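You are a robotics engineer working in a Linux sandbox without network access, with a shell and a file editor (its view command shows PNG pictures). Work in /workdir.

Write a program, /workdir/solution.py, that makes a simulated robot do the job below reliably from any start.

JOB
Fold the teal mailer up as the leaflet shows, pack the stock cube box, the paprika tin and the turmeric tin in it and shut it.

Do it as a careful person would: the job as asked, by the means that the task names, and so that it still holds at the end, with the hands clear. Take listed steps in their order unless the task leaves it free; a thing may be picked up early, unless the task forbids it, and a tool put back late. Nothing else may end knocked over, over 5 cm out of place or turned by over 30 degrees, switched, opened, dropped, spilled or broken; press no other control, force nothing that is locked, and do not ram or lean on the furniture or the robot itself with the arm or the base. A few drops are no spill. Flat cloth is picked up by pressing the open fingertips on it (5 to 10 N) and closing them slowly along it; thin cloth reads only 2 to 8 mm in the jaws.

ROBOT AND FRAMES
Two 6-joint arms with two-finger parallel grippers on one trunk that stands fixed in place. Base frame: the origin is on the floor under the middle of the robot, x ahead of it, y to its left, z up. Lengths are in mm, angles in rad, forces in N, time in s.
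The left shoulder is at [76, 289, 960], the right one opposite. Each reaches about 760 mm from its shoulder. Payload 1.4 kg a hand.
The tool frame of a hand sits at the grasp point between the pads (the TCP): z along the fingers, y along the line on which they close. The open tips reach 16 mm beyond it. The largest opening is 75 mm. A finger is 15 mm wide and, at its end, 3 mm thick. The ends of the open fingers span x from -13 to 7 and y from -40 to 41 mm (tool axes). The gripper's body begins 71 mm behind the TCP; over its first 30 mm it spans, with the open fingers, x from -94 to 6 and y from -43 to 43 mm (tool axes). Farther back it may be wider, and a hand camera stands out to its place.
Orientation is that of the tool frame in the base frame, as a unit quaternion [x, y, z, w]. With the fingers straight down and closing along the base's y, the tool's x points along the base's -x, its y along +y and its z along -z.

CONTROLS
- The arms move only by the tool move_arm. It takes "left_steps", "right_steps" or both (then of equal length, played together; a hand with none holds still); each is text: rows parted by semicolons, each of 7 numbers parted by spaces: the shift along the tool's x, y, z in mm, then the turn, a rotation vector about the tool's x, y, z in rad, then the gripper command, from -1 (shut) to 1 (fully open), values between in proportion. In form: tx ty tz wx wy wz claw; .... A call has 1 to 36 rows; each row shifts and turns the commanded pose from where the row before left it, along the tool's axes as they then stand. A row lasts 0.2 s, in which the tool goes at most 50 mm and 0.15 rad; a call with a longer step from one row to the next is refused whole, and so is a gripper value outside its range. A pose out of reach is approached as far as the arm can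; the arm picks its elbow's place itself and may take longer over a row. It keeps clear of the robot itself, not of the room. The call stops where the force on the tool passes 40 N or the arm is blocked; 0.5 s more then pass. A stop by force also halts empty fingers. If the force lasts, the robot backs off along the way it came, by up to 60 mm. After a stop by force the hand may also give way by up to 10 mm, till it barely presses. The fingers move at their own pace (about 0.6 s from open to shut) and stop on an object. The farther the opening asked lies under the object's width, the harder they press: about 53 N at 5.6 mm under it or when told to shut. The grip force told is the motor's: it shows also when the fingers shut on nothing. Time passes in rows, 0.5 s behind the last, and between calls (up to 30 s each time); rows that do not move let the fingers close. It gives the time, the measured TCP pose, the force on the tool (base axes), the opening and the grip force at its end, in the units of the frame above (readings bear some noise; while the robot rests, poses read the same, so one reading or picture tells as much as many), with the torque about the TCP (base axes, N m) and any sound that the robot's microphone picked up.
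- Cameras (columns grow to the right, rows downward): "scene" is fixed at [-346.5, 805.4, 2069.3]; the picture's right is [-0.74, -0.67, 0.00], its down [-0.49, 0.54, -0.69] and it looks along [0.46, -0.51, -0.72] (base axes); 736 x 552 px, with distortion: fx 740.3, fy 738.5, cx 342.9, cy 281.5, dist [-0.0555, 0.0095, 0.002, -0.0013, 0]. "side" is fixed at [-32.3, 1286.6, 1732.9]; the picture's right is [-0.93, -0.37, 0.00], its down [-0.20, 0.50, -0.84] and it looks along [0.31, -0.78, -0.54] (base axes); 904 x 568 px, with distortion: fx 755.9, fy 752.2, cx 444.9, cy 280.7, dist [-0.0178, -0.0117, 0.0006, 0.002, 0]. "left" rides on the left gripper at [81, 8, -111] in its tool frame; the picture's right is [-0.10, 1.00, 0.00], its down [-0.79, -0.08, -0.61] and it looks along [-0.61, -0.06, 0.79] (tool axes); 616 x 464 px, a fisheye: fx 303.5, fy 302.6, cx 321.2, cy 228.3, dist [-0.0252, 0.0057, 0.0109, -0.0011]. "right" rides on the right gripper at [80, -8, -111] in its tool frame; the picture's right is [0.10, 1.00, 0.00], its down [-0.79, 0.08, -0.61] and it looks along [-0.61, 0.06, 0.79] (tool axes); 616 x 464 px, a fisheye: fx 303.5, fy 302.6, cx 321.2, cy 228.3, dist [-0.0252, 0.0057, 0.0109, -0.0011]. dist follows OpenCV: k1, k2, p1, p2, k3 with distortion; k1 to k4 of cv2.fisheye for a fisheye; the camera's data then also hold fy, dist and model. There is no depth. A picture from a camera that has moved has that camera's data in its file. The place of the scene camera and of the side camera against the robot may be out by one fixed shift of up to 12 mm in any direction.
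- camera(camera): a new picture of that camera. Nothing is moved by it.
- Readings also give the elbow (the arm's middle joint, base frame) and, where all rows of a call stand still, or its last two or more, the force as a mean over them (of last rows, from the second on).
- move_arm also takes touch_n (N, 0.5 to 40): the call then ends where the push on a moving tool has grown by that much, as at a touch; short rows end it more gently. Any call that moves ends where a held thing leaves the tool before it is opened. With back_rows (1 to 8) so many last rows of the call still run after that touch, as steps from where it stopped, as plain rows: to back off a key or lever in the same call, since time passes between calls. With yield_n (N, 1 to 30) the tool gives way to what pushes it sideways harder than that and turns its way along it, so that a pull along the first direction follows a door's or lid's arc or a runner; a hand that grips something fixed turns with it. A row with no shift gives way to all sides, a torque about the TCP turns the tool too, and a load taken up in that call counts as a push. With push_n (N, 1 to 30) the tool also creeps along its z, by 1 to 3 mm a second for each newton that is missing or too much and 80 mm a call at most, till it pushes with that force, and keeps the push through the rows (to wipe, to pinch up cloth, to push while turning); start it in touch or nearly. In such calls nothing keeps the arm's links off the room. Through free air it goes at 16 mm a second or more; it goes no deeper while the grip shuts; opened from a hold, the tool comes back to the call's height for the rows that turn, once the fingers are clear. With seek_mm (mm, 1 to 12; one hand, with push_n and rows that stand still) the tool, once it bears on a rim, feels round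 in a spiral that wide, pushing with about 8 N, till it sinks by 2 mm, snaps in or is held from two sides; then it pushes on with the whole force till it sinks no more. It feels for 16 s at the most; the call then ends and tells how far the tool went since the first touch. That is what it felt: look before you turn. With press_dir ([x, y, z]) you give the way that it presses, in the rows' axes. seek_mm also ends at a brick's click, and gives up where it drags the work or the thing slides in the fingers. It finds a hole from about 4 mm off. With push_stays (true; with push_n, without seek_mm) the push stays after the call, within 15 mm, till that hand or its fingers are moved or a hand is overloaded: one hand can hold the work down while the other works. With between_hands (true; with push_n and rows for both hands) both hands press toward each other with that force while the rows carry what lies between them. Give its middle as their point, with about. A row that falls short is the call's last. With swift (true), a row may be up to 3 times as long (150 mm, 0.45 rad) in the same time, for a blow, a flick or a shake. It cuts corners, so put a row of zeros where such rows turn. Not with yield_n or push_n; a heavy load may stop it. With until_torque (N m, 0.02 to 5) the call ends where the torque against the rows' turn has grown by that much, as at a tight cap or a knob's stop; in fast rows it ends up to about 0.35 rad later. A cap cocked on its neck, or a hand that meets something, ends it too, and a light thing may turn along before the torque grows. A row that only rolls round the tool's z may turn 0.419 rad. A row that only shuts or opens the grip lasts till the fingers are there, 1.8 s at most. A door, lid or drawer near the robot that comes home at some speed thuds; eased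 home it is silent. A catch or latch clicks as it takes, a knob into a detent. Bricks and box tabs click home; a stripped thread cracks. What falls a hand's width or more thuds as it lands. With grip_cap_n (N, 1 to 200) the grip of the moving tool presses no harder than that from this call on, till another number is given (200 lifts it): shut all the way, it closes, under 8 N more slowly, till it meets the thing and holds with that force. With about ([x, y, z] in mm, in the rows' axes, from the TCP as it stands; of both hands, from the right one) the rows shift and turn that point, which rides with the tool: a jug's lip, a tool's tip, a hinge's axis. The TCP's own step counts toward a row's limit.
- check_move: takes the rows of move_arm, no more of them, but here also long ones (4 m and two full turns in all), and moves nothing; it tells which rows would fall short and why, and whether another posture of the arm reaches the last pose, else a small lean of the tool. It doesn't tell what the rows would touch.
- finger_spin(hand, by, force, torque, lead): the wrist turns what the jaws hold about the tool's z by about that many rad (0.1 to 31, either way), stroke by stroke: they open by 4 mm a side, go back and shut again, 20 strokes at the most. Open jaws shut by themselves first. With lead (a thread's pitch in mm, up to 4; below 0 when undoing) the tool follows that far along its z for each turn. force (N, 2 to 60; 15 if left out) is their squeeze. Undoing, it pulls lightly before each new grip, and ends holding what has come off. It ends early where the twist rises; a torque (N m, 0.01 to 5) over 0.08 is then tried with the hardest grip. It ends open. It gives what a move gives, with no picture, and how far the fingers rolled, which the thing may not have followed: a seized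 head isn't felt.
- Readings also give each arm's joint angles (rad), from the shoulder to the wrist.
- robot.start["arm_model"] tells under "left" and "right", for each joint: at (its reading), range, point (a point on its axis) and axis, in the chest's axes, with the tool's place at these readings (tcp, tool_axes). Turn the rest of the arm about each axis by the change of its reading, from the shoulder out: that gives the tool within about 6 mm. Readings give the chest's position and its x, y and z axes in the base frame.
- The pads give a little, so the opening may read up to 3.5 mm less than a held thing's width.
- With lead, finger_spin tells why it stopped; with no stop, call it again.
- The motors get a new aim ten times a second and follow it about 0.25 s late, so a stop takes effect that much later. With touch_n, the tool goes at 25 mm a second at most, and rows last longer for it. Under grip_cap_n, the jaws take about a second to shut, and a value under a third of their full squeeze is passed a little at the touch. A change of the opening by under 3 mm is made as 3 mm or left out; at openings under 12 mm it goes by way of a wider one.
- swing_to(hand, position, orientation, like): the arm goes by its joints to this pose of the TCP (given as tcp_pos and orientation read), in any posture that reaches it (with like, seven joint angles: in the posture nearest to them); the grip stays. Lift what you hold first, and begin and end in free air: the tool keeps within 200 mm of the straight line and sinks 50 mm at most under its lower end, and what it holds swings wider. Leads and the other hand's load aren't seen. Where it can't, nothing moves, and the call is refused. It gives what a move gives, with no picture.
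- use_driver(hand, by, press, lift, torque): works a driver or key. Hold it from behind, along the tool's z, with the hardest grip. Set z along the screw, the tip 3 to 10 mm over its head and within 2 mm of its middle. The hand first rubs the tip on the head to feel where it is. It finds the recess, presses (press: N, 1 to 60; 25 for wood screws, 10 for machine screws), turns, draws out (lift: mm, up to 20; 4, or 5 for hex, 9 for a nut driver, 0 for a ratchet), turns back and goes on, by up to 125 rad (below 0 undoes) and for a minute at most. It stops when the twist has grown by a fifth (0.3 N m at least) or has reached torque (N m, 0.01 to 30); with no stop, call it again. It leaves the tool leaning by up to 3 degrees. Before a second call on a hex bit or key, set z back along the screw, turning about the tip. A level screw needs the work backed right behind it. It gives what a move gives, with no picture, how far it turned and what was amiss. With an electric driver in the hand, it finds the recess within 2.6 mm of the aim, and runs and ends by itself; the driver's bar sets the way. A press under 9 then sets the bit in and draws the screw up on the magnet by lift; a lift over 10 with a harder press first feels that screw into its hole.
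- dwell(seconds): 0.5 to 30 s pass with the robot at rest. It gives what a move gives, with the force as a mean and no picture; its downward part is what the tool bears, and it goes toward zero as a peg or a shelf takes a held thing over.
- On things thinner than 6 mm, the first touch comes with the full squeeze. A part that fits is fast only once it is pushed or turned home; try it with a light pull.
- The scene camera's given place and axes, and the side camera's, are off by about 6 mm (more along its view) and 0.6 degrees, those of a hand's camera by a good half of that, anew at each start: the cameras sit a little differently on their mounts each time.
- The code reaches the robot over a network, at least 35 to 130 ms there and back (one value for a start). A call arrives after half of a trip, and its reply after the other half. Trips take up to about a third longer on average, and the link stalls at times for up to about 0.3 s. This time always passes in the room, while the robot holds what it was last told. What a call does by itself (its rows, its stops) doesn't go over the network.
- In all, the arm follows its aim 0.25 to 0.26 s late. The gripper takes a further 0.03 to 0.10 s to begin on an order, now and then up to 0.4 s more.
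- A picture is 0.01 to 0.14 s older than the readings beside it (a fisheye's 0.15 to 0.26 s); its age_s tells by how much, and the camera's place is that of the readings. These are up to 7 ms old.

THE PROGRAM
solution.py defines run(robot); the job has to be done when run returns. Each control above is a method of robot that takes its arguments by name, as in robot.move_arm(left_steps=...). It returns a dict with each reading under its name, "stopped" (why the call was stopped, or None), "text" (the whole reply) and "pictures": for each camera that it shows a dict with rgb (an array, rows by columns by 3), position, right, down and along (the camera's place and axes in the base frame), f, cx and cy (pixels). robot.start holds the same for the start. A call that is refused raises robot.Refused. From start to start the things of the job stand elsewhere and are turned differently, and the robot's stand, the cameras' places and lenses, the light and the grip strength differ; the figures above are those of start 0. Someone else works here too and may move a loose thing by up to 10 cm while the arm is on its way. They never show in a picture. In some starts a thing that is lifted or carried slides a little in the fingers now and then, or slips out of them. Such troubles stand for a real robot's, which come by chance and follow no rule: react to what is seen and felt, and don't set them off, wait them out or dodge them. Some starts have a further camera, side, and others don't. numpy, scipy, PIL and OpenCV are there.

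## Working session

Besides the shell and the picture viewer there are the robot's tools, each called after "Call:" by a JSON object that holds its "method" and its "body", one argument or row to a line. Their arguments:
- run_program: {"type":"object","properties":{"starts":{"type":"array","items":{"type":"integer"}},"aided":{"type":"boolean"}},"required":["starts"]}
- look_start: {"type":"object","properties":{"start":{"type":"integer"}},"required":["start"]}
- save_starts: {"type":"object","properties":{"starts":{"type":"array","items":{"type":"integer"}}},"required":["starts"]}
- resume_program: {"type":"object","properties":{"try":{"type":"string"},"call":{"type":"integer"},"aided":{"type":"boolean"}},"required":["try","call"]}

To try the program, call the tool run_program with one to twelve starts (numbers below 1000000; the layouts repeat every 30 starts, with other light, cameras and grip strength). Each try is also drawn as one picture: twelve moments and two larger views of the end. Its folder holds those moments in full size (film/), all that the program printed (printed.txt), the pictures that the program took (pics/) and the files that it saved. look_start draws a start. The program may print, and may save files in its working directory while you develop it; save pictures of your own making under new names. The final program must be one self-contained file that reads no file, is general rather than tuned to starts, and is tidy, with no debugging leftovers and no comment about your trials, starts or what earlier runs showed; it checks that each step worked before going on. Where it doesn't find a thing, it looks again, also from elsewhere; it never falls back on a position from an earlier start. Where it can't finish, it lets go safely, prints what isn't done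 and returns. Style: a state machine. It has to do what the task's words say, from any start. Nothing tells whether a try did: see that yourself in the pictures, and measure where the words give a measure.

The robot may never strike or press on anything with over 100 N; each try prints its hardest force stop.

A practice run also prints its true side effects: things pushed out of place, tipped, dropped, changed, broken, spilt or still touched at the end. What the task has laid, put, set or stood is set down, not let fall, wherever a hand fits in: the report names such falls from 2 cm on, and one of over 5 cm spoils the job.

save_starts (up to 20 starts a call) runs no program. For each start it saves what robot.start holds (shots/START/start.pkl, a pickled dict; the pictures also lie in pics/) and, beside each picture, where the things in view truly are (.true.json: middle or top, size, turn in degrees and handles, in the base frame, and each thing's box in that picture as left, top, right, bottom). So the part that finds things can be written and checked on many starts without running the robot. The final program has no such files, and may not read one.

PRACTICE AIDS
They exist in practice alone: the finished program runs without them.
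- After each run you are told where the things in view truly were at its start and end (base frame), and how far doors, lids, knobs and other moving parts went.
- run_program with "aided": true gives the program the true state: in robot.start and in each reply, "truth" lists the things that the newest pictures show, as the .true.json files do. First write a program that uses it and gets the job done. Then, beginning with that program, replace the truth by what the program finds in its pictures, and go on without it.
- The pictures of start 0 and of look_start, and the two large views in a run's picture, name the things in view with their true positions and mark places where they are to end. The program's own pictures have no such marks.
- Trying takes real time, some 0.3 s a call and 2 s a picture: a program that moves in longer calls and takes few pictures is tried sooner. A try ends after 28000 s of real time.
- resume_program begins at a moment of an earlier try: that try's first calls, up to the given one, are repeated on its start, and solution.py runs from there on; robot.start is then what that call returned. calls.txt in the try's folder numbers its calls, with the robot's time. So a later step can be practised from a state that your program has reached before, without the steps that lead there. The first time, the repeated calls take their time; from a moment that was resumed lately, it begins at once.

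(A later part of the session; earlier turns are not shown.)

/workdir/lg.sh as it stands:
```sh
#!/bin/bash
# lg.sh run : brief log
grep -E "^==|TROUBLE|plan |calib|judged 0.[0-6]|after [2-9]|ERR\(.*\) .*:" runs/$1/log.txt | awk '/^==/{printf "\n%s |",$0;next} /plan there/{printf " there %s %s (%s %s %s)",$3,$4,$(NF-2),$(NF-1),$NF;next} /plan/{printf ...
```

```bash
cd /workdir; cat src/j_pack.py src/i_goods.py x_dev.py src/z_dev.py; cat off.py
```

```text
# ---------------------------------------------------------------- packing

PADS = vec(-3, 0, 8)


def heading_of(v):
    return np.degrees(np.arctan2(v[1], v[0]))


def leaning(heading, lean):
    """A hand that closes level and points down and along a heading."""
    return rz(heading) @ ry(-lean) @ DOWN


class Packer(Folds):

    def __init__(self, body):
        super().__init__(body)
        self.goods, self.taken_at = self.room.goods, None

    def packed(self, name):
        thing, frame = self.goods[name], inverse(self.mailer.frame)
        u, v, w = np.abs(carry(frame @ thing.T, coloured_part(name))).max(0)
        return u < 58 and v < 82 and w < 50

    def packing(self, name, slot, flip):
        """A thing is taken across its width and set down at a slot of the floor, leaning about as it did when it was taken."""
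        thing, hand = self.goods[name], 'right'
        middle, width, length = thing.T[:3, 3], 2 * (thing.half[1] + thing.radius), thing.half[0] + thing.radius
        radial, wide = heading_of(middle - self.body[hand].chain.shoulder), min(75.0, width + 24)
        square = (heading_of(thing.T[:3, 0]) - radial + 90) % 180 - 90

        def build(m, p):
            heading = radial + (square - 180 * flip * np.sign(square) if name == BOX else p['heading'])
            pick = pose(leaning(heading, p['lean']), middle) @ pose(p=-PADS)
            pick = shifted(pick, max(0, middle[2] - 7 - lowest(pick, width)) * UP)
            held, lean, u, v = carry(inverse(pick), middle), p['lean'] + p['tip'], slot[0] + p['u'], slot[1] + p['v']

            def over(u, w, lean):
                return pose(leaning(m.place[2] + p['turn'], lean), m.spot('floor', u, v, w)) @ pose(p=-held)
            put = over(u, 3 + 10 * cosd(p['tip']) + length * abs(sind(p['tip'])), lean)
            put = shifted(put, max(0, TABLE + 4 - lowest(put, width)) * UP)
            high, loose = max(lean, p['high lean']), min(75.0, width + 10)
            steps = [Step(shifted(pick, 40 * UP), width=wide), Step(pick, width=wide), Step(shifted(pick, 70 * UP), width=width),
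                     *(Step(T, width=width) for T in (over(-65, 100, high), over(-18, 78, high), shifted(put, m.way(-4, 0, 24)))),
                     Step(put, width=loose), Step(shifted(drawn_back(put, 40), 6 * UP), width=loose), Step(over(-65, 100, high), width=loose)]
            return [(m, {hand: step}) for step in steps]
        free = {'lean': (46 if name == BOX else 33, 10), 'tip': (0, 7), 'high lean': (46, 10), 'u': (0, 2), 'v': (0, 1), 'turn': (0, 4 if name == BOX else 10)}
        return build, free if name == BOX else {**free, 'heading': (0, 25)}

    def pack(self, name):
        hand, arm, thing = 'right', self.body['right'], self.goods[name]
        others = [other for key, other in self.goods.items() if key != name]
        self.room.in_hand, self.room.far = name, max(self.room.far, thing.T[0, 3] + 70)
        slots = [(30, 0), (30, 25), (30, -25), (-18, 0)] if name == BOX else [(-16, 29), (-16, -29), (-16, 0), (28, 29), (28, -29)]
        slots = [slot for slot in slots if all(other.gap(carry(self.mailer.frame @ pose(p=(*slot, 13)), rim(coloured_part(name)[::2] * LEVEL, 8)[0])).min() > 1 for other in others)]
        if not slots:
            raise Trouble(f'there is no room in the mailer for the {name}')
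        ways = [self.packing(name, slots[0], flip) for flip in (0, 1)] if name == BOX else [self.packing(name, slot, 0) for slot in slots[:2]]
        hover, pick, lifted, *way_in, put, clear, away = steps = [steps[hand] for _, steps in self.plan(ways)]
        self.room.in_hand = None
        self.make_room(hand, steps)
        self.arrive({hand: hover})
        self.grasp(name, hover, pick)
        self.go({hand: Step(shifted(arm.meant, 70 * UP))}, speed=90)
        self.still_holds(name)
        self.room.in_hand = name
        self.haul(way_in[0].T)
        self.still_holds(name)
        self.confirm()
        self.go({hand: [step.T for step in way_in[1:]]}, speed=70)
        self.set_down(put.T)
        self.goods[name] = thing.at(put.T @ inverse(pick.T) @ thing.T)
        self.go({hand: [clear, away]}, speed=70)

    def haul(self, goal):
        self.go({'right': self.room.route('right', goal, self.body['right'].width, self.mailer, 30.0)}, speed=150, spin=0.5, by_joints=True)

    def set_down(self, T):
        arm = self.body['right']
        self.go({'right': [Step(shifted(T, 3 * UP), speed=40), Step(T, -3 * UP, speed=15)]})
        self.note(f'put h{arm.now[2, 3] - T[2, 3]:.1f} w{arm.width:.1f}')
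        self.taken_at = None
        self.go({'right': [Step(arm.now, width=min(75.0, arm.width + more)) for more in (5, 5, 11, 11)]})

    def put_back(self):
        """Return a thing that is still in the fingers to where it was taken."""
        T, self.taken_at = self.taken_at, None
        if T is not None and self.body['right'].width > 15:
            self.haul(shifted(T, 70 * UP))
            self.set_down(T)

    def grasp(self, name, hover, pick):
        """Look at the thing from just above, line the fingers up with it, come down and shut them."""
        hand, arm, planned = 'right', self.body['right'], self.goods[name].T
        for _ in range(5):
            seen = self.sight_good(name)
            twist = (heading_of(seen[:3, 0]) - heading_of(planned[:3, 0]) + 90) % 180 - 90 if name == BOX else 0.0
            shift = (seen[:3, 3] - planned[:3, 3]) * LEVEL
            if np.linalg.norm(shift) > 18 or abs(twist) > 12:
                raise Moved(f'the {name} has moved')
            change = pose(p=shift) @ about(planned, UP, twist)
            off = carry(inverse(change @ hover.T), carry(arm.now, PADS)) - PADS
            self.note(f'aim {off}')
            if abs(off[1]) < (0.9 if name == BOX else 3) and np.linalg.norm(off) < 5:
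                break
            self.go({hand: [Step(change @ hover.T)] * 2}, speed=30)
        T = change @ pick.T
        self.go({hand: [Step(shifted(T, 22 * UP), speed=60), Step(T), Step(T)]}, speed=30)
        self.note(f'down {carry(inverse(T), arm.now[:3, 3])}')
        if arm.now[2, 3] > T[2, 3] + 7:
            raise Trouble(f'a finger has landed on the {name}')
        self.go({hand: [Step(T, width=0.0)] * 6}, grip_cap_n=GRIP)
        self.taken_at = T
        self.note(f'shut w{arm.width:.1f}')
        self.still_holds(name)

    def still_holds(self, name):
        if self.body['right'].width < 15:
            raise Trouble(f'the {name} is not in the fingers')


# ---------------------------------------------------------------- seeing the goods

BOX = 'stock cube box'
GOODS = {BOX: Thing(pose(), (18, 34, 10)), 'paprika tin': Thing(pose(), (0, 0, 10), 22), 'turmeric tin': Thing(pose(), (0, 0, 10), 22)}
BOARD = Thing(pose(), (135, 60, 6))


def coloured_part(name):
    """Corners of what has a thing's own colour: the whole box, the lid of a tin."""
    if name == BOX:
        return np.array(block((-18, 18), (-34, 34), (-10, 10)), float)
    return np.array([(22 * cosd(angle), 22 * sind(angle), z) for angle in range(0, 360, 12) for z in (-2, 10)])


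def without_print(image, size):
    return cv2.morphologyEx(image, cv2.MORPH_CLOSE, cv2.getStructuringElement(cv2.MORPH_ELLIPSE, (int(size) | 1,) * 2))


def find_good(views, name, allowed, support):
    """The pose of a thing somewhere on the allowed part of the map, or None. support gives the height of what lies under a point."""
    tint = without_print(np.max([view.overhead(view.tints[name], TABLE + 26) for view in views], 0), 7)
    score, found = (cv2.blur(tint, (9, 9)) - 0.7 * cv2.blur(tint, (27, 27))) * allowed, [(0.0, None)]
    while score.max() > 0.15 and len(found) < 5 and found[-1][0] < 0.8:
        spot = MAP.reshape(-1, 2)[score.argmax()]
        found.append(fit_good(views, name, vec(*spot, support(spot) + 10)))
        score = score * (np.linalg.norm(MAP - spot, axis=2) > 40)
    share, T = max(found, key=lambda fit: fit[0])
    return T if share > 0.55 else None


def fit_good(views, name, middle):
    """Fit a thing's outline to pictures. Gives the share of it that shows in the best of them, and the thing's pose."""
    corners, scales = coloured_part(name), [view.focal[0] / np.linalg.norm(middle - view.pose[:3, 3]) for view in views]
    tints = [without_print(view.tints[name], 26 * scale) for view, scale in zip(views, scales)]

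    def placed(x):
        return pose(rz(x[3]), middle + x[:3])

    def edges(view, tint, scale, T, mm):
        points, along = rim(corners[ConvexHull(view.project(carry(T, corners))).vertices], 4.0)
        points = points + 2 * along
        pixels, normals = across(view, carry(T, points), along @ T[:3, :3].T, view.pose)
        normals *= np.sign(((view.project(T[:3, 3]) - pixels) * normals).sum(1))[:, None]
        where, height, _, _ = find_steps(tint, pixels, normals, max(2.0, mm * scale))
        seen = pixels + (where[:, None] - 0.8 * (name == BOX)) * normals
        good = (height > 0.25) & (sample(view.hidden, seen - 3 * normals, 1.0) < 0.5)
        return lambda x: np.where(good, ((view.project(carry(placed(x), points)) - seen) * normals).sum(1), 9 * mm) / max(1.2, 1.5 * scale)

    def refined(start):
        x = start
        for mm in (14, 7, 3, 2):
            offsets = [edges(*each, placed(x), mm) for each in zip(views, tints, scales)]
            x = least_squares(lambda x: np.concatenate([off(x) for off in offsets] + [(x - start) / (20, 20, 0.5, 40)]), x,
                              loss='cauchy', f_scale=mm / 3).x
        return max((np.abs(off(x)) < 1.2).mean() for off in offsets), placed(x)
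    return max((refined(vec(0, 0, 0, yaw)) for yaw in (range(-75, 90, 30) if name == BOX else (0,))), key=lambda fit: fit[0])
import re,time,gzip
def pack_view(v):
    d={k:getattr(v,k) for k in('focal','centre','dist','fisheye','pose','name')};d['png']=cv2.imencode('.png',v.rgb)[1];d['hidden']=cv2.imencode('.png',np.uint8(v.hidden))[1];return d
class Dev(Job):
    aided=True;stop_at=None;record=True
    def __init__(s,robot):
        Job.__init__(s,robot);s.aided=bool(robot.start.get('truth'));s.log=open('log.txt','a',1);s.old={};s.n=0;s.t0=time.time();s.seen=[]
    def note(s,tag):
        t=tline(s.body.robot.last).split();old=s.old;new={}
        for w in t:
            k=w.split('=')[0] if '=' in w else 'M';new[k]=w if k=='M' else f"{k}={float(w.split('=')[1]):.0f}"
        s.old={**old,**new};line=' '.join([tag,*[v for k,v in new.items() if old.get(k)!=v],*s.body.sounds])
        print(' ',re.sub(r' +',' ',re.sub(r'(\d)\.( |\])',r'\1\2',line)).replace('[ ','[').replace('-0 ','0 ').replace(',741,',',').replace(',t0)',')'),file=s.log);s.body.sounds.clear()
    def view(s,c):
        v=Job.view(s,c);s.seen.append(s.body.robot.last.get('truth'));s.seen=s.seen[-4:];return v
    def true_state(s,n):
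        T={}
        for t in s.seen[-n:]: T.update({x['name']:x for x in t or []})
        return true_mailer({'truth':list(T.values())},s.mailer),T
    gauge=np.eye(4);limit=2200
    def gauged(s,m):
        F=s.gauge@m.frame;return Mailer((*F[:2,3],heading_of(F[:3,0])),m.angles)
    def search_goods(s,names):
        if s.room.board is None: s.regauge()
        Job.search_goods(s,names)
    def regauge(s):
        if s.aided: s.gauge=s.mailer.frame@inverse(s.true_state(2)[0].frame)
    def survey(s):
        first=s.room.board is None;Job.survey(s)
        if not first: s.regauge()
    def keep(s,views,kind,m=None):
        t,T=s.true_state(len(views));t=s.gauged(t) if 'teal mailer' in T else t
        if s.record: pickle.dump(dict(views=[pack_view(v) for v in views],kind=kind,step=s.step,guess=(s.mailer.place,s.mailer.angles),seen=(s.last_seen.place,s.last_seen.angles),true=(t.place,t.angles),T=T,gauge=s.gauge,latched=set(s.latched),goods={k:v.T for k,v in s.goods.items()}),open(f'rec_{s.body.robot.n:04d}.pkl','wb'))
        return t
    def judge(s,views):
        t=s.keep(views,'inspect');m=Job.judge(s,views);x,y=state_of(m),state_of(t);e=x-y
        s.note('SEEN '+mline(m)+(f' ERR({e[0]:.0f},{e[1]:.0f},{e[2]:.0f}) '+' '.join(f"{SHORT[TN[n]]}:{a:.0f}/{b:.0f}" for n,a,b in zip(NAMES[1:],x[3:],y[3:]) if abs(a-b)>4) if s.aided else ''))
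        return m
    def compare(s,views):
        try: Job.compare(s,views)
        except Moved: s.keep(views,'confirm');raise
    def on_recover(s):
        r=Job.on_recover(s);return State.GIVE_UP if s.mishaps>7 else r
    def on_inspect(s):
        r=Job.on_inspect(s);s.save(f'{s.body.robot.n:04d}')
        print(f'== {s.step} [{s.body.robot.n}] t{s.body.reading.get("time_s",0):.0f} real{time.time()-s.t0:.0f}',file=s.log)
        return State.END if s.tries[s.step]>=4 or s.body.reading['time_s']>s.limit or s.stop_at and s.step and re.search(s.stop_at,s.step) else r
    KEEP='gauge fixed goods board taken_at tries shifts mishaps latched step'.split()
    def save(s,name):
        pickle.dump(dict(n=s.body.robot.n,arms={h:{k:v for k,v in a.__dict__.items() if k!='chain'} for h,a in s.body.arms.items()},place=s.mailer.place,angles=s.mailer.angles,
            room=(s.room.edge,s.room.far),last=dict(LAST),keep={k:getattr(s,k) for k in s.KEEP if k not in('goods','board')},goods={k:v.T for k,v in s.goods.items()},board=s.room.board.T),open(f'ck_{name}.pkl','wb'))
    def report(s):
        print(dict((k,v) for k,v in s.tries.items() if v>1),'shifts',sum(s.shifts.values()),'mishaps',s.mishaps,'end at',s.step,mline(s.mailer) if s.mailer else '')
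def resume(robot,path,cls=None):
    d=pickle.load(open('/workdir/runs/'+path,'rb'));robot=Counted(robot,d['n'])
    if 'left_tcp_pos' not in robot.start: robot.start=robot.dwell(seconds=0.5)
    robot.start.setdefault('pictures',{});j=(cls or Dev)(robot);j.__dict__.update(d['keep']);LAST.update(d['last'])
    for h in SIDE: j.body[h].__dict__.update(d['arms'][h])
    j.mailer=j.last_seen=j.surveyed=Mailer(d['place'],d['angles']);j.room.edge,j.room.far=d['room'];j.goods.update({k:GOODS[k].at(T) for k,T in d['goods'].items()});j.room.board=BOARD.at(d['board'])
    return j


# ---- development aids
import pickle, os, sys
np.set_printoptions(precision=1, suppress=True, linewidth=200)
SHORT={'front wall':'F','back wall':'B','left front ear':'eLF','right front ear':'eRF','left back ear':'eLB','right back ear':'eRB','left outer wall':'oL','right outer wall':'oR','left wall top':'tL','right wall top':'tR','left inner wall':'iL','right inner wall':'iR','lid':'lid','left lid wing':'wL','right lid wing':'wR','tuck flap':'flap'}
def truth(r):
    return {t['name'].replace('teal mailer ',''):t for t in r.get('truth') or []}
LAST={}
def tline(r):
    T=truth(r);m=T.get('teal mailer');s=''
    if m: s=f"M({m['centre'][0]:.0f},{m['centre'][1]:.0f},{m['centre'][2]:.0f},{m['yaw']+90:.0f},t{m['tilt']})"
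    return s+' '+' '.join(f"{k}={T[n]['now']:.1f}" for n,k in SHORT.items() if n in T and abs(T[n]['now'])>=1.5)
class Counted:
    def __init__(s,robot,n=0): s._r=robot;s.n=n;s.start=robot.start;s.Refused=robot.Refused;s.last=robot.start
    def __getattr__(s,k):
        f=getattr(s._r,k)
        def g(**a):
            s.n+=1;s.last=f(**a)
            if 'out of reach' in s.last['text']: print('SHORT',[l for l in s.last['text'].split(chr(10)) if 'out of reach' in l])
            LAST.update({n:t['now'] for n,t in truth(s.last).items() if 'now' in t});return s.last
        return g
TN={'front':'front wall','back':'back wall','lid':'lid','flap':'tuck flap'}
for h_ in SIDE: TN.update({f'{h_} front ear':f'{h_} front ear',f'{h_} back ear':f'{h_} back ear',f'{h_} outer':f'{h_} outer wall',f'{h_} top':f'{h_} wall top',f'{h_} inner':f'{h_} inner wall',f'{h_} wing':f'{h_} lid wing'})
def true_mailer(r,m):
    T=truth(r);A=dict(m.angles)
    for n,t in TN.items():
        if t in T: A[n]=T[t]['now']
        elif t in LAST: A[n]=LAST[t]
    if 'teal mailer' not in T: return Mailer(m.place,A)
    c=T['teal mailer'];pl=vec(*c['centre'][:2],(c['yaw']+180)%180-90);z=Mailer((0,0,0),A);P=[(0,0)];Q=[c['centre'][:2]]
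    for n,t in TN.items():
        if t in T and n not in('lid','flap') and 'wing' not in n and all(TN[q] in T for q in TN if q in (PANELS[n][0],)):
            o=PANELS[n][1][:3,3].copy()
            if 'ear' in n: o[0]=np.sign(o[0])*89
            P.append(carry(z.fold(n),o)[:2]);Q.append(T[t]['pivot'][:2])
    P,Q=np.array(P),np.array(Q)
    x=least_squares(lambda x:np.r_[(P@rz(x[2])[:2,:2].T+x[:2]-Q).ravel(),x[2]-pl[2]],pl,loss='soft_l1').x
    return Mailer(x,A)
def mline(m): return f'({m.place[0]:.1f},{m.place[1]:.1f},{m.place[2]:.1f}) '+' '.join(f"{SHORT[TN[n]]}={a:.0f}" for n,a in m.angles.items() if abs(a)>.5)
def draw(moments,out,body=None):
    from PIL import Image,ImageDraw
    views=[np.array([[0,-1,0],[-1,0,0],[0,0,1.]]),np.array([[0,-1,0],[0,0,-1],[-1,0,0.]]),np.array([[-1,0,0],[0,0,-1],[0,1,0.]])]
    S=.62;W,H=400,290;im=Image.new('RGB',(W*3,H*len(moments)),'white');d=ImageDraw.Draw(im)
    for i,(m,steps) in enumerate(moments):
        for j,V in enumerate(views):
            c=m.frame[:3,3]+(0,0,130 if j else 0);f=lambda P:((np.asarray(P)-c)@V.T)*S+(W*j+W/2,H*i+H/2+(30 if j else 0),0);polys=[]
            for n,(_,_,o) in PANELS.items(): polys.append((f(carry(m.fold(n),np.c_[o,o[:,0]*0+1.5])),(90,200,190)))
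            for h,s in steps.items():
                col=(255,150,150) if h=='left' else (150,150,255);F=FINGER+(0,s.width/2,0)
                for X in(F,F*(1,-1,1),PALM,CAMERA):
                    P=f(carry(s.T,X));polys.append((P[ConvexHull(P[:,:2],qhull_options='QJ').vertices],col))
                ch=Chain(SIDE[h]);B=f(balls(ch,ch.solve(s.T)[None],np.array([s.width]))[0])
                for p,r in zip(B[-11:],RADII[-11:]*S): d.ellipse([p[0]-r,p[1]-r,p[0]+r,p[1]+r],outline=col)
            for P,col in sorted(polys,key=lambda t:t[0][:,2].mean()): d.polygon([tuple(p[:2]) for p in P],fill=col,outline='black')
    im.save(out)
exec(open('/workdir/lib.py').read());exec(open('/workdir/src/z_dev.py').read());exec(open('/workdir/lay.py').read())
import time
st=pickle.load(open('/workdir/shots/11/start.pkl','rb'))
class R_: start=st
class Planned(Exception): pass
class Off(Packer):
    quiet=False
    def note(s,t):
        if not s.quiet: print('  ',t,flush=True)
    def arrive(s,g): raise Planned
    def make_room(s,*a): raise Planned
def offline(place,angles={},far=700,edge=250,cls=None):
    b=Body(R_);b.robot=None;j=(cls or Off)(b);j.mailer=Mailer(place).bent(angles);j.room.board=BOARD.at(pose(p=(500,-500,746)));j.room.far=far;j.room.edge=edge
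    for h in SIDE: b[h].aim=b[h].chain.solve(pose(DOWN,(270,450*SIDE[h],950)));b[h].width=0
    return j
def attempt(j,op):
    try: op(j)
    except Planned: return 'ok'
    except Misplaced as e: return e.args[0]
    except Trouble as e: return str(e)
KINDS=[f'{h}:{n}' for h in 'lr' for n in 'joint trunk easel table card things edge'.split()]+['arms','berth']
def worst(room,M,below=9):
    g=room.margins(list(M));return ' '.join(f'{n}={v:.0f}@{i}' for n,v,i in zip(KINDS,g.min(0),g.argmin(0)) if v<below)
def ways_of(j,op):
    got=[]
    def grab(ways,*a,**k): got.extend(ways);raise Planned
    j.plan=grab;attempt(j,op);del j.plan;return got
def tune(op,angles,place,loose=(80,150,40),options=None,start={},wide=1.5,far=700,edge=250,tries=8,tag=''):
    j=offline(place,angles,far,edge);m=j.mailer
    for k,(build,free) in enumerate(ways_of(j,op)):
        if options and k not in options: continue
        f={n:(start.get(n,a),b*wide) for n,(a,b) in free.items()};f.update({n:(a,max(b,1e-3)) for n,a,b in zip(('x','y','yaw'),place,loose)})
        made=lambda p:build(m.moved([p['x'],p['y'],p['yaw']]),p);t=time.time()
        c,g,p=j.room.best(made,f,tries=tries,enough=1.0);j.moments=list(made(p))
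        print(f'{tag} way{k} cost {c:.1f} m{g:.1f} {time.time()-t:.0f}s',' '.join(f'{n}={v:.0f}' for n,v in p.items()),'|',worst(j.room,j.moments),flush=True)
    return j
def show(j,idx,out='/tmp/plan.png'): draw([j.moments[i] for i in idx],out)
WALLS={'front':89,'back':89,'left wing':20,**{f'{h} {e} ear':-30 for h in SIDE for e in('front','back')}};EARS={**WALLS,**{f'{h} {e} ear':86 for h in SIDE for e in('front','back')}}
def rolled(h): return {h+' outer':90,h+' top':80,h+' inner':100,h+' front ear':90,h+' back ear':90}
TRAY={'front':90,'back':90,**rolled('left'),**rolled('right')};HALF={**EARS,'front':90,'back':90,**rolled('right')}
OPEN={**TRAY,'flap':68,'left wing':103,'right wing':103,'lid':0}
OPS={'pinch':(lambda j:j.pinch_wing(),{}),'back':(lambda j:j.raise_back(),{'left wing':18}),
 'kinkF':(lambda j:j.kink('front',60),{'back':75,'left wing':20}),'setB':(lambda j:j.raise_back(160),{'back':74,'left wing':20,'front':30}),'front':(lambda j:j.press_front(),{'back':93,'left wing':20,'front':30,'left back ear':-30,'right back ear':-30}),
 'eLB':(lambda j:j.turn_ear('left','back'),WALLS),'eLF':(lambda j:j.turn_ear('left','front'),{**WALLS,'left back ear':86}),
 'eRB':(lambda j:j.turn_ear('right','back'),{**WALLS,'left back ear':86,'left front ear':86}),'eRF':(lambda j:j.turn_ear('right','front'),{**EARS,'right front ear':0}),
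 'kinkR':(lambda j:j.kink('right outer',27),EARS),'rollR':(lambda j:j.roll_side('right'),{**EARS,'right outer':10}),
 'flatten':(lambda j:j.twist(['left'],'left wing',-22),HALF),
 'kinkL':(lambda j:j.kink('left outer',27),{**HALF,'left wing':-2}),'rollL':(lambda j:j.roll_side('left'),{**HALF,'left wing':-2,'left outer':10}),
 'flap':(lambda j:j.twist(['left','right'],'flap',118,-30),TRAY),'wingR':(lambda j:j.crimp_wing('right'),{**TRAY,'flap':68,'lid':-10}),
 'wingL':(lambda j:j.crimp_wing('left'),{**TRAY,'flap':68,'lid':0,'right wing':103}),'tuck':(lambda j:j.tuck(),OPEN),'lid':(lambda j:j.press_lid(),{**OPEN,'lid':75,'flap':99})}
def furnished(s,safe_edge=True):
    place,g,edge=layout(s);j=offline(place,{},0,edge);j.room.far=max(j.mailer.cloud[:,0].max()+10,650)
    if safe_edge: j.room.edge=round(j.mailer.cloud[:,0].min()+10)
    yaw=g[BOX]['yaw']+90;j.room.board=BOARD.at(pose(rz(yaw),(*g['paprika tin']['centre'][:2],746)))
    j.goods.update({k:GOODS[k].at(pose(rz(yaw),g[k]['centre'])) for k in GOODS})
    return j
class Seq(Off):
    def note(s,t): s.log.append(t)
def sequence(s,names=None):
    j=furnished(s);j.__class__=Seq;out=[f'L{s} e{j.room.edge} f{j.room.far:.0f} {np.round(j.mailer.place)}'];t0=time.time()
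    for n in names or OPS:
        op,A=OPS[n];j.mailer=Mailer(j.mailer.place).bent(A);j.may_move=True
        for k in range(3):
            j.log=[];r=attempt(j,op);c=j.log[0].split()[1:3]
            if isinstance(r,str):
                out.append(f'{n}:{float(c[0]):.0f}'+('' if float(c[0])<9 else '('+worst(j.room,j.moments,2)+')')+('' if r=='ok' else '!'));break
            j.log=[];rr=attempt(j,lambda j:(j.drag_to if not A or n=='back' else j.carry_to)(r))
            if rr=='ok': j.mailer=Mailer(j.moments[-1][0].place).bent(A)
            out.append(f'[{n}:{float(c[0]):.0f}>{np.round(j.mailer.place).astype(int)}'.replace('  ',' ')+f' c{float(j.log[-1].split()[1]):.0f}'+'*'*(len(j.log)-1)+('' if rr=='ok' else '!')+']');j.may_move=k<1
    print(' '.join(out),f'{time.time()-t0:.0f}s',flush=True)
```

```bash
cd /workdir; for s in 34 50 46; do echo "#### $s"; ./lg.sh 088_start$s; done
```

```text
#### 34
   calibrated [499.3 276.5 -4 ] [3 2 3 3 3 3 2 2 2 3 3 1 2 2 2 2 2 2 1 1] M(502,274,-5)
lift left wing [57] t92 | 2299.5 m-44.1 there 4.5 m3.4 (418 199 10) 3.9 m5.5   calibrated [440.3 215.1 2.3] [4 2 3 3 3 1 2 1 3 4 5 1 2 3 2 2 2 2 2 1]
lift left wing [126] t232 | 95.2 m-5.2 there 16.3 m1.4 (409 190 9) 9.3 m-4.0 0.4 m7.0
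lift left wing [146] t277 | 37.2 m-3.7 0.0 m12.9
raise back wall [163] t313 | 35.7 m-0.9 there 4.6 m1.9 (418 205 8) 0.3 m8.5
raise back wall [183] t349 | 15.7 m0.6 there 2.9 m1.8 (421 201 11) 0.2 m9.8
raise back wall [203] t383 | 7.3 m1.4   TROUBLE stopped in row 5 (right hand): the arm was blocked (hand on something outside); the commanded pose is now the measured one M(428,204,742,5)
raise back wall [219] t418 | 8.8 m1.2 there 3.1 m3.5 (418 199 13) 0.2 m8.9
raise back wall [239] t460 | 7.2 m1.3   TROUBLE stopped in row 2 (right hand): the arm was blocked (hand on something outside); the commanded pose is now the measured one M(430,203,743,4,t1) wL=26   TROUBLE right hand out of reach
raise back wall [262] t504 | 9.3 m1.3 there 6.4 m1.1 (417 197 9)   TROUBLE stopped in row 2 (right hand): the arm was blocked (hand on something outside); the commanded pose is now the measured one M(429,199,743,3,t1) wL=26
raise back wall [283] t561 | 17.5 m1.0 there 5.9 m1.1 (436 204 10) 0.3 m8.0
raise back wall [303] t600 | 15.0 m0.8 there 2.9 m3.1 (416 198 11) 1.3 m3.7
raise back wall [323] t640 | 3.5 m1.6   TROUBLE stopped in row 5 (right hand): the arm was blocked (hand on something outside); the commanded pose is now the measured one M(430,201,742,8)
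raise back wall [339] t672 |

#### 50
   calibrated [395.6 195.9 47.3] [2 3 7 1 3 3 4 2 2 4 2 3 3 2 2 4 2 3 2 2] M(403,194,47)
lift left wing [57] t91 | 2.0 m2.4 there 2.3 m2.4 (364 165 -1) 13.2 m-4.6 20.9 m-4.6 8.6 m-2.2
lift left wing [77] t123 | 2.1 m3.0 there 2.2 m2.6 (363 164 -2) 13.7 m-4.4 22.4 m-4.6 11.0 m-3.0
lift left wing [97] t157 | 1.7 m3.4 0.0 m12.2
raise back wall [113] t182 | 1.8 m3.4 there 2.2 m2.6 (364 165 -1) 9.4 m-3.0 14.9 m-2.9 6.2 m-0.8
raise back wall [133] t214 | 1.9 m3.5 there 2.3 m2.5 (363 165 -1) 8.8 m-2.5 13.9 m-2.6 6.6 m-0.9
raise back wall [153] t246 | 1.7 m3.5   TROUBLE stopped in row 2 (right hand): the arm was blocked; the commanded pose is now the measured one M(400,189,743,39,t1) wL=18   TROUBLE right hand out of reach, approached as far as the 
raise back wall [176] t290 | 7.2 m1.4 there 2.4 m2.4 (362 159 -3) 23.8 m-6.5 39.2 m-6.8 41.7 m-6.8
raise back wall [196] t323 | 10.7 m-0.2   TROUBLE stopped in row 3 (right hand): the arm was blocked (hand on something outside); the commanded pose is now the measured one M(400,187,34) wL=11
raise back wall [216] t365 | 36.0 m-6.6 there 2.2 m2.6 (364 165 -1) 44.6 m-9.5 71.3 m-9.3 91.8 m-9.6   TROUBLE the mailer cannot be moved
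raise back wall [222] t378 | 38.7 m-7.0   TROUBLE there is no room for the hands
raise back wall [228] t386 | 38.4 m-7.0 there 2.4 m2.2 (360 147 -5) 44.6 m-9.5 68.6 m-9.7 95.4 m-9.7   TROUBLE the mailer cannot be moved
raise back wall [234] t399 | 38.8 m-7.0   TROUBLE there is no room for the hands
raise back wall [240] t408 |

#### 46
   calibrated [484.3 249.8 2.4] [2 4 5 1 1 4 3 3 3 3 2 3 4 2 1 1 2 3 1] M(491,245,2)
lift left wing [57] t93 | 562.7 m-30.1 there 63.0 m-5.8 (403 -357 19) 7537.0 m-67.9 8471.7 m-67.7 5608.2 m-66.8   TROUBLE the mailer cannot be moved
lift left wing [63] t124 | 544.7 m-29.6 there 9.4 m1.8 (405 220 15) 4.9 m0.3   calibrated [429.8 229.6 8 ] [3 4 5 3 2 2 2 3 4 3 2 3 1 1 2 1 1 2 1 4] M(436,225,742,7)
lift left wing [132] t260 | 17.5 m0.6 0.2 m7.7
raise back wall [149] t294 | 20.0 m-1.8 there 3.5 m3.6 (404 224 14) 1.6 m3.5
raise back wall [169] t333 | 5.1 m1.4   TROUBLE stopped in row 2 (right hand): the arm was blocked; the commanded pose is now the measured one   TROUBLE right hand out of reach, approached as far as the arm can: row 18 (row 18: th
raise back wall [189] t374 | 4.6 m0.9   TROUBLE stopped in row 2 (right hand): the arm was blocked (hand on something outside); the commanded pose is now the measured one M(426,222,743,6,t1) wL=27   TROUBLE right hand out of reach
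raise back wall [212] t416 | 11.1 m1.0 there 4.7 m1.6 (460 225 20) 3.0 m2.7
raise back wall [232] t459 | 18.2 m1.3 there 3.4 m2.7 (445 230 19) 2.4 m2.9
raise back wall [252] t494 | 6.8 m1.5 there 3.0 m3.4 (414 232 16) 1.4 m7.2
raise back wall [272] t534 | 1.2 m2.3   TROUBLE stopped in row 9 (right hand): the arm was blocked (hand on something outside); the commanded pose is now the measured one M(429,231,14)
raise back wall [286] t561 | 1.4 m2.0   TROUBLE stopped in row 5 (right hand): the arm was blocked; the commanded pose is now the measured one M(429,230,742,14)   TROUBLE right hand out of reach, approached as far as the arm can: 
```

```bash
cd /workdir; for s in 44 39 43 32 56 52 37; do echo "#### $s"; ./lg.sh 088_start$s | cut -c1-200; done
```

```text
#### 44
   calibrated [471.3 170 -40.5] [4 5 3 2 3 1 3 2 2 4 2 2 6 2 2 2 2 5 7] M(479,175,-40)
lift left wing [57] t93 | 8255.7 m-65.5 there 0.9 m3.3 (410 95 0) 0.3 m8.2   calibrated [423.9 107.4 -22 ] [2 1 3 5 3 5 4 4 4 6 3 2 3 2 1 2 3 2 3 2] M(431,114,742,-22)
lift left wing [126] t226 | 662.0 m-33.2 there 0.9 m2.9 (407 98 -0) 0.1 m11.8
lift left wing [146] t260 | 373.5 m-32.3   TROUBLE there is no room for the hands
lift left wing [152] t272 | 374.7 m-32.1 there 0.8 m4.1 (405 97 1) 0.1 m12.3
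lift left wing [172] t306 | 202.0 m-7.0   TROUBLE there is no room for the hands
lift left wing [178] t319 | 208.2 m-29.2 there 0.8 m4.0 (405 97 1) 0.1 m11.6
lift left wing [198] t353 | 105.8 m-2.6 0.1 m10.7
lift left wing [214] t382 | 119.8 m-23.4 there 0.9 m3.4 (403 97 -0) 0.1 m10.9
lift left wing [234] t413 | 50.8 m-3.6 0.1 m9.7
raise back wall [251] t449 | 45.0 m-3.1 there 1.6 m1.9 (418 96 -1) 0.1 m10.5
raise back wall [271] t481 | 22.2 m-1.0 there 1.7 m1.5 (418 97 -1) 0.2 m10.4
raise back wall [291] t513 | 18.1 m0.5
raise back wall [323] t579 | 31.3 m-2.3 there 1.6 m2.0 (418 96 -1) 0.1 m10.8
raise back wall [343] t612 | 20.5 m0.4
raise back wall [375] t678 | 33.0 m-2.2 there 1.4 m2.0 (418 97 -0) 0.1 m11.5
raise back wall [395] t711 | 24.1 m0.0   TROUBLE the left hand cannot reach [606 259 797]
raise back wall [402] t734 | 25.1 m-0.2 there 1.6 m1.6 (418 97 -1) 0.1 m10.9
raise back wall [422] t765 | 20.5 m0.1 ERR(-2,0,-0) iR:4/-0
raise back wall [454] t828 |

#### 39
   calibrated [468.6 151.8 4.6] [3 2 5 3 2 3 4 3 2 4 1 1 1 3 1 2] M(472,160,6)
lift left wing [57] t92 | 32.9 m-4.6 there 0.9 m3.6 (405 82 1) 35.5 m-12.3 65.5 m-14.0 7.0 m-2.4
lift left wing [77] t128 | 18.9 m0.5 there 0.8 m3.8 (407 77 0) 56.6 m-12.4 104.6 m-15.7 93.5 m-15.7   TROUBLE the mailer cannot be moved
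lift left wing [83] t143 | 19.1 m1.2 7.6 m3.2
raise back wall [100] t176 | 17.0 m1.2 there 0.8 m3.7 (405 83 1) 45.6 m-10.0 88.0 m-13.3 66.3 m-13.1   TROUBLE the mailer cannot be moved
raise back wall [108] t193 | 21.5 m1.2 there 0.9 m3.6 (406 81 1) 53.6 m-11.5 98.7 m-14.6 84.1 m-14.6   TROUBLE the mailer cannot be moved
raise back wall [114] t207 | 19.1 m1.0
raise back wall [147] t271 | 239.3 m-26.9 there 1.0 m2.2 (407 77 0) 29.1 m-8.1 42.7 m-7.7 70.2 m-9.0   TROUBLE the mailer cannot be moved
raise back wall [153] t286 | 229.5 m-27.2   TROUBLE there is no room for the hands
raise back wall [159] t298 | 239.6 m-27.1 there 1.0 m3.0 (406 79 0) 27.1 m-7.9 39.9 m-7.3 68.0 m-8.8   TROUBLE the mailer cannot be moved ERR(-1,-0,-0) tL:4/0
raise back wall [165] t315 | 241.1 m-26.9   TROUBLE there is no room for the hands
raise back wall [173] t329 | 250.2 m-6.1 there 1.0 m2.9 (406 78 0) 30.0 m-8.0 45.6 m-8.5 74.1 m-8.9   TROUBLE the mailer cannot be moved

#### 43
   calibrated [341.4 225 -24.7] [1 3 2 3 2 2 1 2 2 3 2 2 3 2 2 3 3 1 1 4] M(337,221,-25)
lift left wing [61] t100 | 260.5 m-31.2 there 7.9 m-1.7 (367 225 5) 8.1 m-4.0 0.2 m9.5
lift left wing [81] t143 | 156.1 m-27.0 there 8.0 m2.0 (365 224 2) 2.2 m1.7
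lift left wing [101] t187 | 58.7 m-1.5 1.3 m7.4
raise back wall [119] t228 | 64.4 m-4.1 there 16.1 m-5.1 (323 178 -6) 2.2 m3.6
raise back wall [139] t277 | 11.7 m-6.3 there 9.1 m-0.6 (374 222 32) 23.3 m-9.3 47.0 m-11.6 71.3 m-11.6   TROUBLE the mailer cannot be moved ERR(-1,1,-0) iR:4/-0
raise back wall [146] t302 | 11.9 m-5.5   TROUBLE right hand out of reach, approached as far as the arm can: row 10 (row 10: the arm would meet the other arm; short by 17.0 mm and 0.087 rad) wL=17
raise back wall [155] t327 | 11.8 m-5.1 there 19.2 m-4.8 (334 184 -8)   judged 0.69 after 1 ERR(1,-2,-1) iR:5/-0
crease front wall [189] t401 | 8.7 m-4.3 there 7.3 m3.4 (341 180 -12) 0.8 m8.6   judged 0.68 after 1 M(338,172,-13) ERR(-0,-1,-0) iR:5/-0
crease front wall [203] t442 | 4.8 m6.2 there 5.3 m2.0 (411 220 -17)   judged 0.62 after 14 M(343,169,-13) ERR(0,-1,-1) tL:4/0 iR:5/-0
set back wall [223] t501 | 8.9 m3.1 there 8.6 m4.3 (341 156 -15)   judged 0.63 after 14 M(355,184,-12) ERR(1,-1,-1) iR:4/-0
set back wall [249] t601 | 110.8 m-7.6 there 8.2 m3.6 (330 88 -20) 37.3 m-7.6 46.5 m-7.6 52.0 m-7.6   TROUBLE the mailer cannot be moved   judged 0.63 after 14 ERR(2,-1,-1) tL:4/-0
set back wall [255] t635 | 110.5 m-7.6 there 7.8 m3.1 (335 113 -19) 38.7 m-7.6 51.0 m-7.6 50.0 m-7.6   TROUBLE the mailer cannot be moved   judged 0.62 after 14 B=80 ERR(0,-1,0) iR:5/-0
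set back wall [261] t668 | 123.4 m-8.3 there 6.9 m4.0 (330 102 -18) 42.6 m-8.3 57.4 m-8.3 55.1 m-8.3   TROUBLE the mailer cannot be moved   judged 0.64 after 14 ERR(-1,-0,-0) tL:4/0 iL:-4/0 iR:4/-0
set back wall [267] t702 | 99.3 m-7.0
set front wall [305] t816 | 290.2 m-31.5 there 10.4 m0.3 (445 214 -28) 13.1 m-4.2 35.5 m-7.0 24.9 m-3.5 ERR(0,-1,-1) iR:5/-0
set front wall [320] t877 | 58.9 m-7.3 there 9.4 m-1.1 (451 234 -21) 12.9 m-2.5 19.4 m-5.3 40.7 m-7.1   TROUBLE the mailer cannot be moved ERR(-0,-0,-0) iR:5/-0
set front wall [326] t912 | 70.9 m-10.6   TROUBLE there is no room for the hands ERR(1,-0,-0) iR:5/-0
set front wall [332] t929 | 64.5 m-6.8 there 9.8 m0.1 (466 227 -20) 20.1 m-5.0 33.3 m-7.5 55.5 m-7.5   TROUBLE the mailer cannot be moved

#### 32
   calibrated [449.3 193.5 9.9] [2 2 3 3 1 2 3 3 2 3 2 3 5 6 1 3 3 3 2 2] M(439,197,10)
lift left wing [57] t94 | 6.6 m1.3 there 3.1 m3.8 (380 184 5) 0.0 m12.0
lift left wing [77] t131 | 1.2 m1.9 0.0 m14.0
raise back wall [93] t157 | 1.1 m2.2
raise back wall [126] t217 | 28.8 m-0.7 there 2.5 m2.3 (382 183 6) 0.0 m12.1
raise back wall [146] t258 | 5.2 m1.3
crease front wall [179] t324 | 167.3 m-13.8 there 4.9 m3.3 (394 152 -19) 5.9 m1.1
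crease front wall [193] t356 | 0.3 m8.0
set back wall [213] t406 | 24.0 m-1.4 there 2.2 m5.3 (364 126 -11) 0.8 m15.0
set back wall [227] t439 | 1.3 m6.5
set front wall [266] t532 | 856.8 m-47.7 there 6.4 m0.6 (456 175 11) 117.3 m-23.4 222.6 m-21.6 334.0 m-22.2   TROUBLE the mailer cannot be moved
set front wall [272] t560 | 813.2 m-45.7 there 6.4 m0.9 (460 170 15) 120.7 m-21.6 284.9 m-24.3 434.4 m-24.8   TROUBLE the mailer cannot be moved
set front wall [278] t594 | 947.6 m-48.1   TROUBLE there is no room for the hands
set front wall [284] t608 | 962.4 m-48.3 there 6.0 m2.0 (460 172 14) 117.8 m-21.7 255.7 m-24.2 417.5 m-24.6   TROUBLE the mailer cannot be moved
set front wall [290] t639 | 827.4 m-47.0   TROUBLE there is no room for the hands
set front wall [296] t652 | 1004.2 m-49.4 there 6.9 m0.7 (461 166 14) 147.4 m-23.6 305.0 m-24.5 442.9 m-25.0   TROUBLE the mailer cannot be moved
set front wall [302] t682 | 855.4 m-47.1   TROUBLE there is no room for the hands
set front wall [308] t698 | 643.8 m-36.9 there 6.1 m1.4 (459 166 16) 124.5 m-21.7 338.7 m-25.6 460.3 m-25.4   TROUBLE the mailer cannot be moved

#### 56
   calibrated [322.6 -28.5 -5.1] [4 2 4 1 1 3 2 2 2 4 2 3 3 3 2 2 3 5 2 3] M(318,-35,-6)
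lift left wing [55] t96 | 4.2 m1.2 there 1.8 m3.6 (365 67 -0) 2.6 m1.4   calibrated [357.8 47.5 -4.8] [1 2 1 3 1 4 2 3 2 3 2 2 3 4 3 4 4 4 3 3]
lift left wing [122] t222 | 0.9 m3.5 0.1 m12.4
raise back wall [137] t250 | 0.9 m3.5
crease front wall [168] t307 | 6.4 m3.5 there 0.5 m6.7 (416 55 -11) 0.8 m10.7
crease front wall [180] t338 | 0.4 m7.7
set back wall [198] t390 | 1.2 m5.8
set front wall [236] t480 | 46.5 m-11.9 there 6.0 m0.9 (457 40 -2) 0.0 m19.8
set front wall [250] t540 | 4.6 m1.3
set front wall [277] t598 | 3.1 m5.3
turn left back ear in [303] t654 | 158.3 m-7.7 there 4.6 m1.9 (419 56 1) 34.4 m-7.7 34.2 m-7.7 34.5 m-7.7   TROUBLE the mailer cannot be moved
turn left back ear in [308] t674 | 212.3 m-8.2 there 6.1 m4.0 (427 19 2) 37.4 m-8.2 37.4 m-8.2 37.4 m-8.2   TROUBLE the mailer cannot be moved
turn left back ear in [313] t692 | 184.5 m-10.6   TROUBLE there is no room for the hands
turn left back ear in [318] t705 | 157.3 m-7.8 there 2.1 m5.8 (406 92 5) 34.6 m-7.8 34.9 m-7.8 35.7 m-7.8   TROUBLE the mailer cannot be moved
turn left back ear in [323] t723 | 150.0 m-7.2   TROUBLE there is no room for the hands ERR(-1,1,0) iL:4/-0
turn left back ear in [328] t734 | 171.4 m-7.9 there 3.1 m4.6 (389 124 1) 35.9 m-7.9 35.5 m-7.9 37.0 m-7.9   TROUBLE the mailer cannot be moved
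turn left back ear in [333] t753 | 185.8 m-9.2   TROUBLE there is no room for the hands ERR(-2,0,0) iL:4/-0
turn left back ear in [338] t764 | 169.8 m-8.0 there 7.1 m2.3 (419 65 -0) 36.2 m-8.0 36.2 m-8.0 36.9 m-8.0   TROUBLE the mailer cannot be moved

#### 52
   calibrated [342.4 107.1 -40.4] [3 1 3 3 4 3 3 2 2 3 3 1 3 1 1 2 2 2 4 3] M(338,110,-40)
lift left wing [63] t110 | 873.8 m-38.2 there 2.5 m4.0 (367 79 0) 6.5 m-2.2 0.5 m6.8
lift left wing [83] t147 | 378.9 m-34.7 there 2.5 m3.7 (367 79 0) 3.9 m0.6
lift left wing [103] t185 | 79.1 m-3.3 1.4 m7.4
raise back wall [120] t222 | 90.9 m-12.3 there 2.5 m3.7 (366 79 0) 6.1 m1.1
raise back wall [140] t256 | 40.9 m-2.2 there 2.5 m3.5 (366 79 0) 8.9 m-0.2
raise back wall [160] t290 | 26.8 m-2.3
crease front wall [193] t352 | 1.7 m2.1
set back wall [213] t400 | 1.6 m4.5   TROUBLE right hand out of reach, approached as far as the arm can: row 8 (row 8: the arm would meet the other arm; short by 14.0 mm and 0.0 rad) M(365,74,-19) B=1
set back wall [242] t473 | 14.9 m-3.5 there 0.9 m6.0 (420 80 -0) 2.2 m8.2
set back wall [256] t504 | 1.0 m6.4
set front wall [296] t594 | 38.5 m-11.6 there 6.3 m1.0 (462 76 -9) 0.4 m9.0
set front wall [312] t649 | 4.5 m1.5
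set front wall [340] t708 | 3.4 m3.5 ERR(-0,0,-0) eLB:-23/-29
set front wall [368] t767 | 18.9 m1.1 there 4.9 m3.5 (463 115 1) 6.3 m1.1
set front wall [382] t808 | 3.9 m2.4   TROUBLE stopped in row 2 (right hand): the arm was blocked (hand on something outside); the commanded pose is now the measured one   TROUBLE right hand out of re
set front wall [410] t854 | 4.4 m1.0
set front wall [438] t912 |

#### 37
   calibrated [436.3 38.9 21.8] [3 7 3 3 2 4 3 4 2 6 2 3 3 2 3 3 1] M(440,37,22)
lift left wing [57] t97 | 1.2 m3.5 2.1 m8.1
raise back wall [73] t121 | 1.2 m3.4
raise back wall [107] t185 | 1.3 m1.9
crease front wall [140] t247 | 2.3 m4.8
set back wall [160] t302 | 1.3 m7.6
set front wall [200] t393 | 15.0 m-0.6 there 6.9 m0.1 (459 53 12) 0.4 m10.2
set front wall [215] t450 | 5.1 m2.5
set front wall [244] t520 | 4.3 m3.2
turn left back ear in [268] t576 | 8.6 m-0.7 there 2.3 m3.0 (416 67 -1) 0.4 m9.8
turn left back ear in [284] t622 | 6.3 m3.0
turn left front ear in [311] t680 | 4.8 m1.8
turn right back ear in [338] t734 | 3.7 m5.5
turn right front ear in [365] t785 | 3.8 m0.5
crease right side [392] t836 | 0.1 m10.5
roll right side in [412] t886 | 6.7 m2.8 ERR(1,1,-0) eRF:84/90 eRB:83/90
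flatten left wing [455] t950 | 6.3 m-3.3   TROUBLE the left hand cannot reach [505 184 874]   TROUBLE right hand out of reach, approached as far as the arm can: row 21 (row 21: joint 4 at its end (1 i
flatten left wing [480] t1000 | 2.5 m6.1 ERR(1,-1,0) eRF:84/90 eRB:83/90
crease left side [504] t1054 | 0.3 m11.2 ERR(2,-1,-0) eRF:84/90 eRB:83/90
roll left side in [524] t1100 | 4.1 m5.5   judged 0.64 after 1 iL=97 ERR(1,-1,0) eLF:85/90 eRF:84/90 eLB:83/90 eRB:83/90
fold flap [564] t1160 | 0.2 m8.6   judged 0.69 after 1 lid=-10 flap=66 ERR(1,-1,-0) eLF:85/90 eRF:84/90 eLB:83/90 eRB:83/90 oL:97/90
fold right wing [596] t1218 | 1.4 m8.1   judged 0.69 after 1 M(424,52,-8) lid=2 wL=-4 wR=2 flap=57 ERR(1,-1,0) eLF:85/90 eRF:84/90 eLB:83/90 eRB:83/90
fold right wing [627] t1278 | 26.6 m-5.7 there 5.6 m2.8 (421 84 2) 0.0 m19.9   judged 0.69 after 1 M(420,85,3) flap=57 ERR(1,-1,-0) eLF:85/90 eRF:84/90 eLB:83/90 eRB:83/90 oL:96/90
fold right wing [642] t1317 | 8.0 m3.1 there 7.2 m2.8 (412 57 5)   judged 0.66 after 1 M(421,84,3) lid=4 wR=103 ERR(1,-1,0) eLF:85/90 eRF:84/90 eLB:83/90 eRB:83/90
fold left wing [671] t1383 | 5.3 m4.0   judged 0.68 after 1 M(422,85,2) lid=3 wL=103 ERR(1,-1,0) eLF:85/90 eRF:84/90 eLB:83/90 eRB:83/90 oL:97/90 iL:101/97
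pack turmeric tin [700] t1440 | 3.3 m1.9   judged 0.66 after 1 M(420,85,3) wL=99 ERR(1,-1,0) eLF:85/90 eRF:84/90 eLB:83/90 eRB:83/90 iL:101/97
pack paprika tin [721] t1476 | 7.3 m-0.4 there 4.7 m-0.4 (422 60 0)   judged 0.68 after 1 M(421,77,4) wR=95 ERR(1,-1,0) eLF:85/90 eRF:84/90 eLB:83/90 eRB:83/90 oL:97/90 iL:101/97
pack stock cube box [751] t1519 | 3.0 m0.6   TROUBLE the stock cube box has moved   judged 0.68 after 1 ERR(1,-1,0) eLF:85/90 eRF:84/90 eLB:83/90 eRB:83/90 iL:101/97
pack stock cube box [760] t1540 | 2.9 m0.2 ERR(1,-1,0) eLF:85/90 eRF:84/90 eLB:83/90 eRB:83/90 iL:101/97
tuck flap in [790] t1583 | 2.5 m5.4 ERR(2,-1,-0) flap:88/100 eLF:85/90 eRF:84/90 eLB:83/90 eRB:83/90 oL:97/90 iL:101/96
press lid shut [818] t1627 | 0.0 m18.7 ERR(1,-1,0) eLF:85/90 eRF:84/90 eLB:83/90 eRB:83/90 oL:96/90 iL:101/96 wL:74/99 wR:74/95
None [838] t1663 |
```

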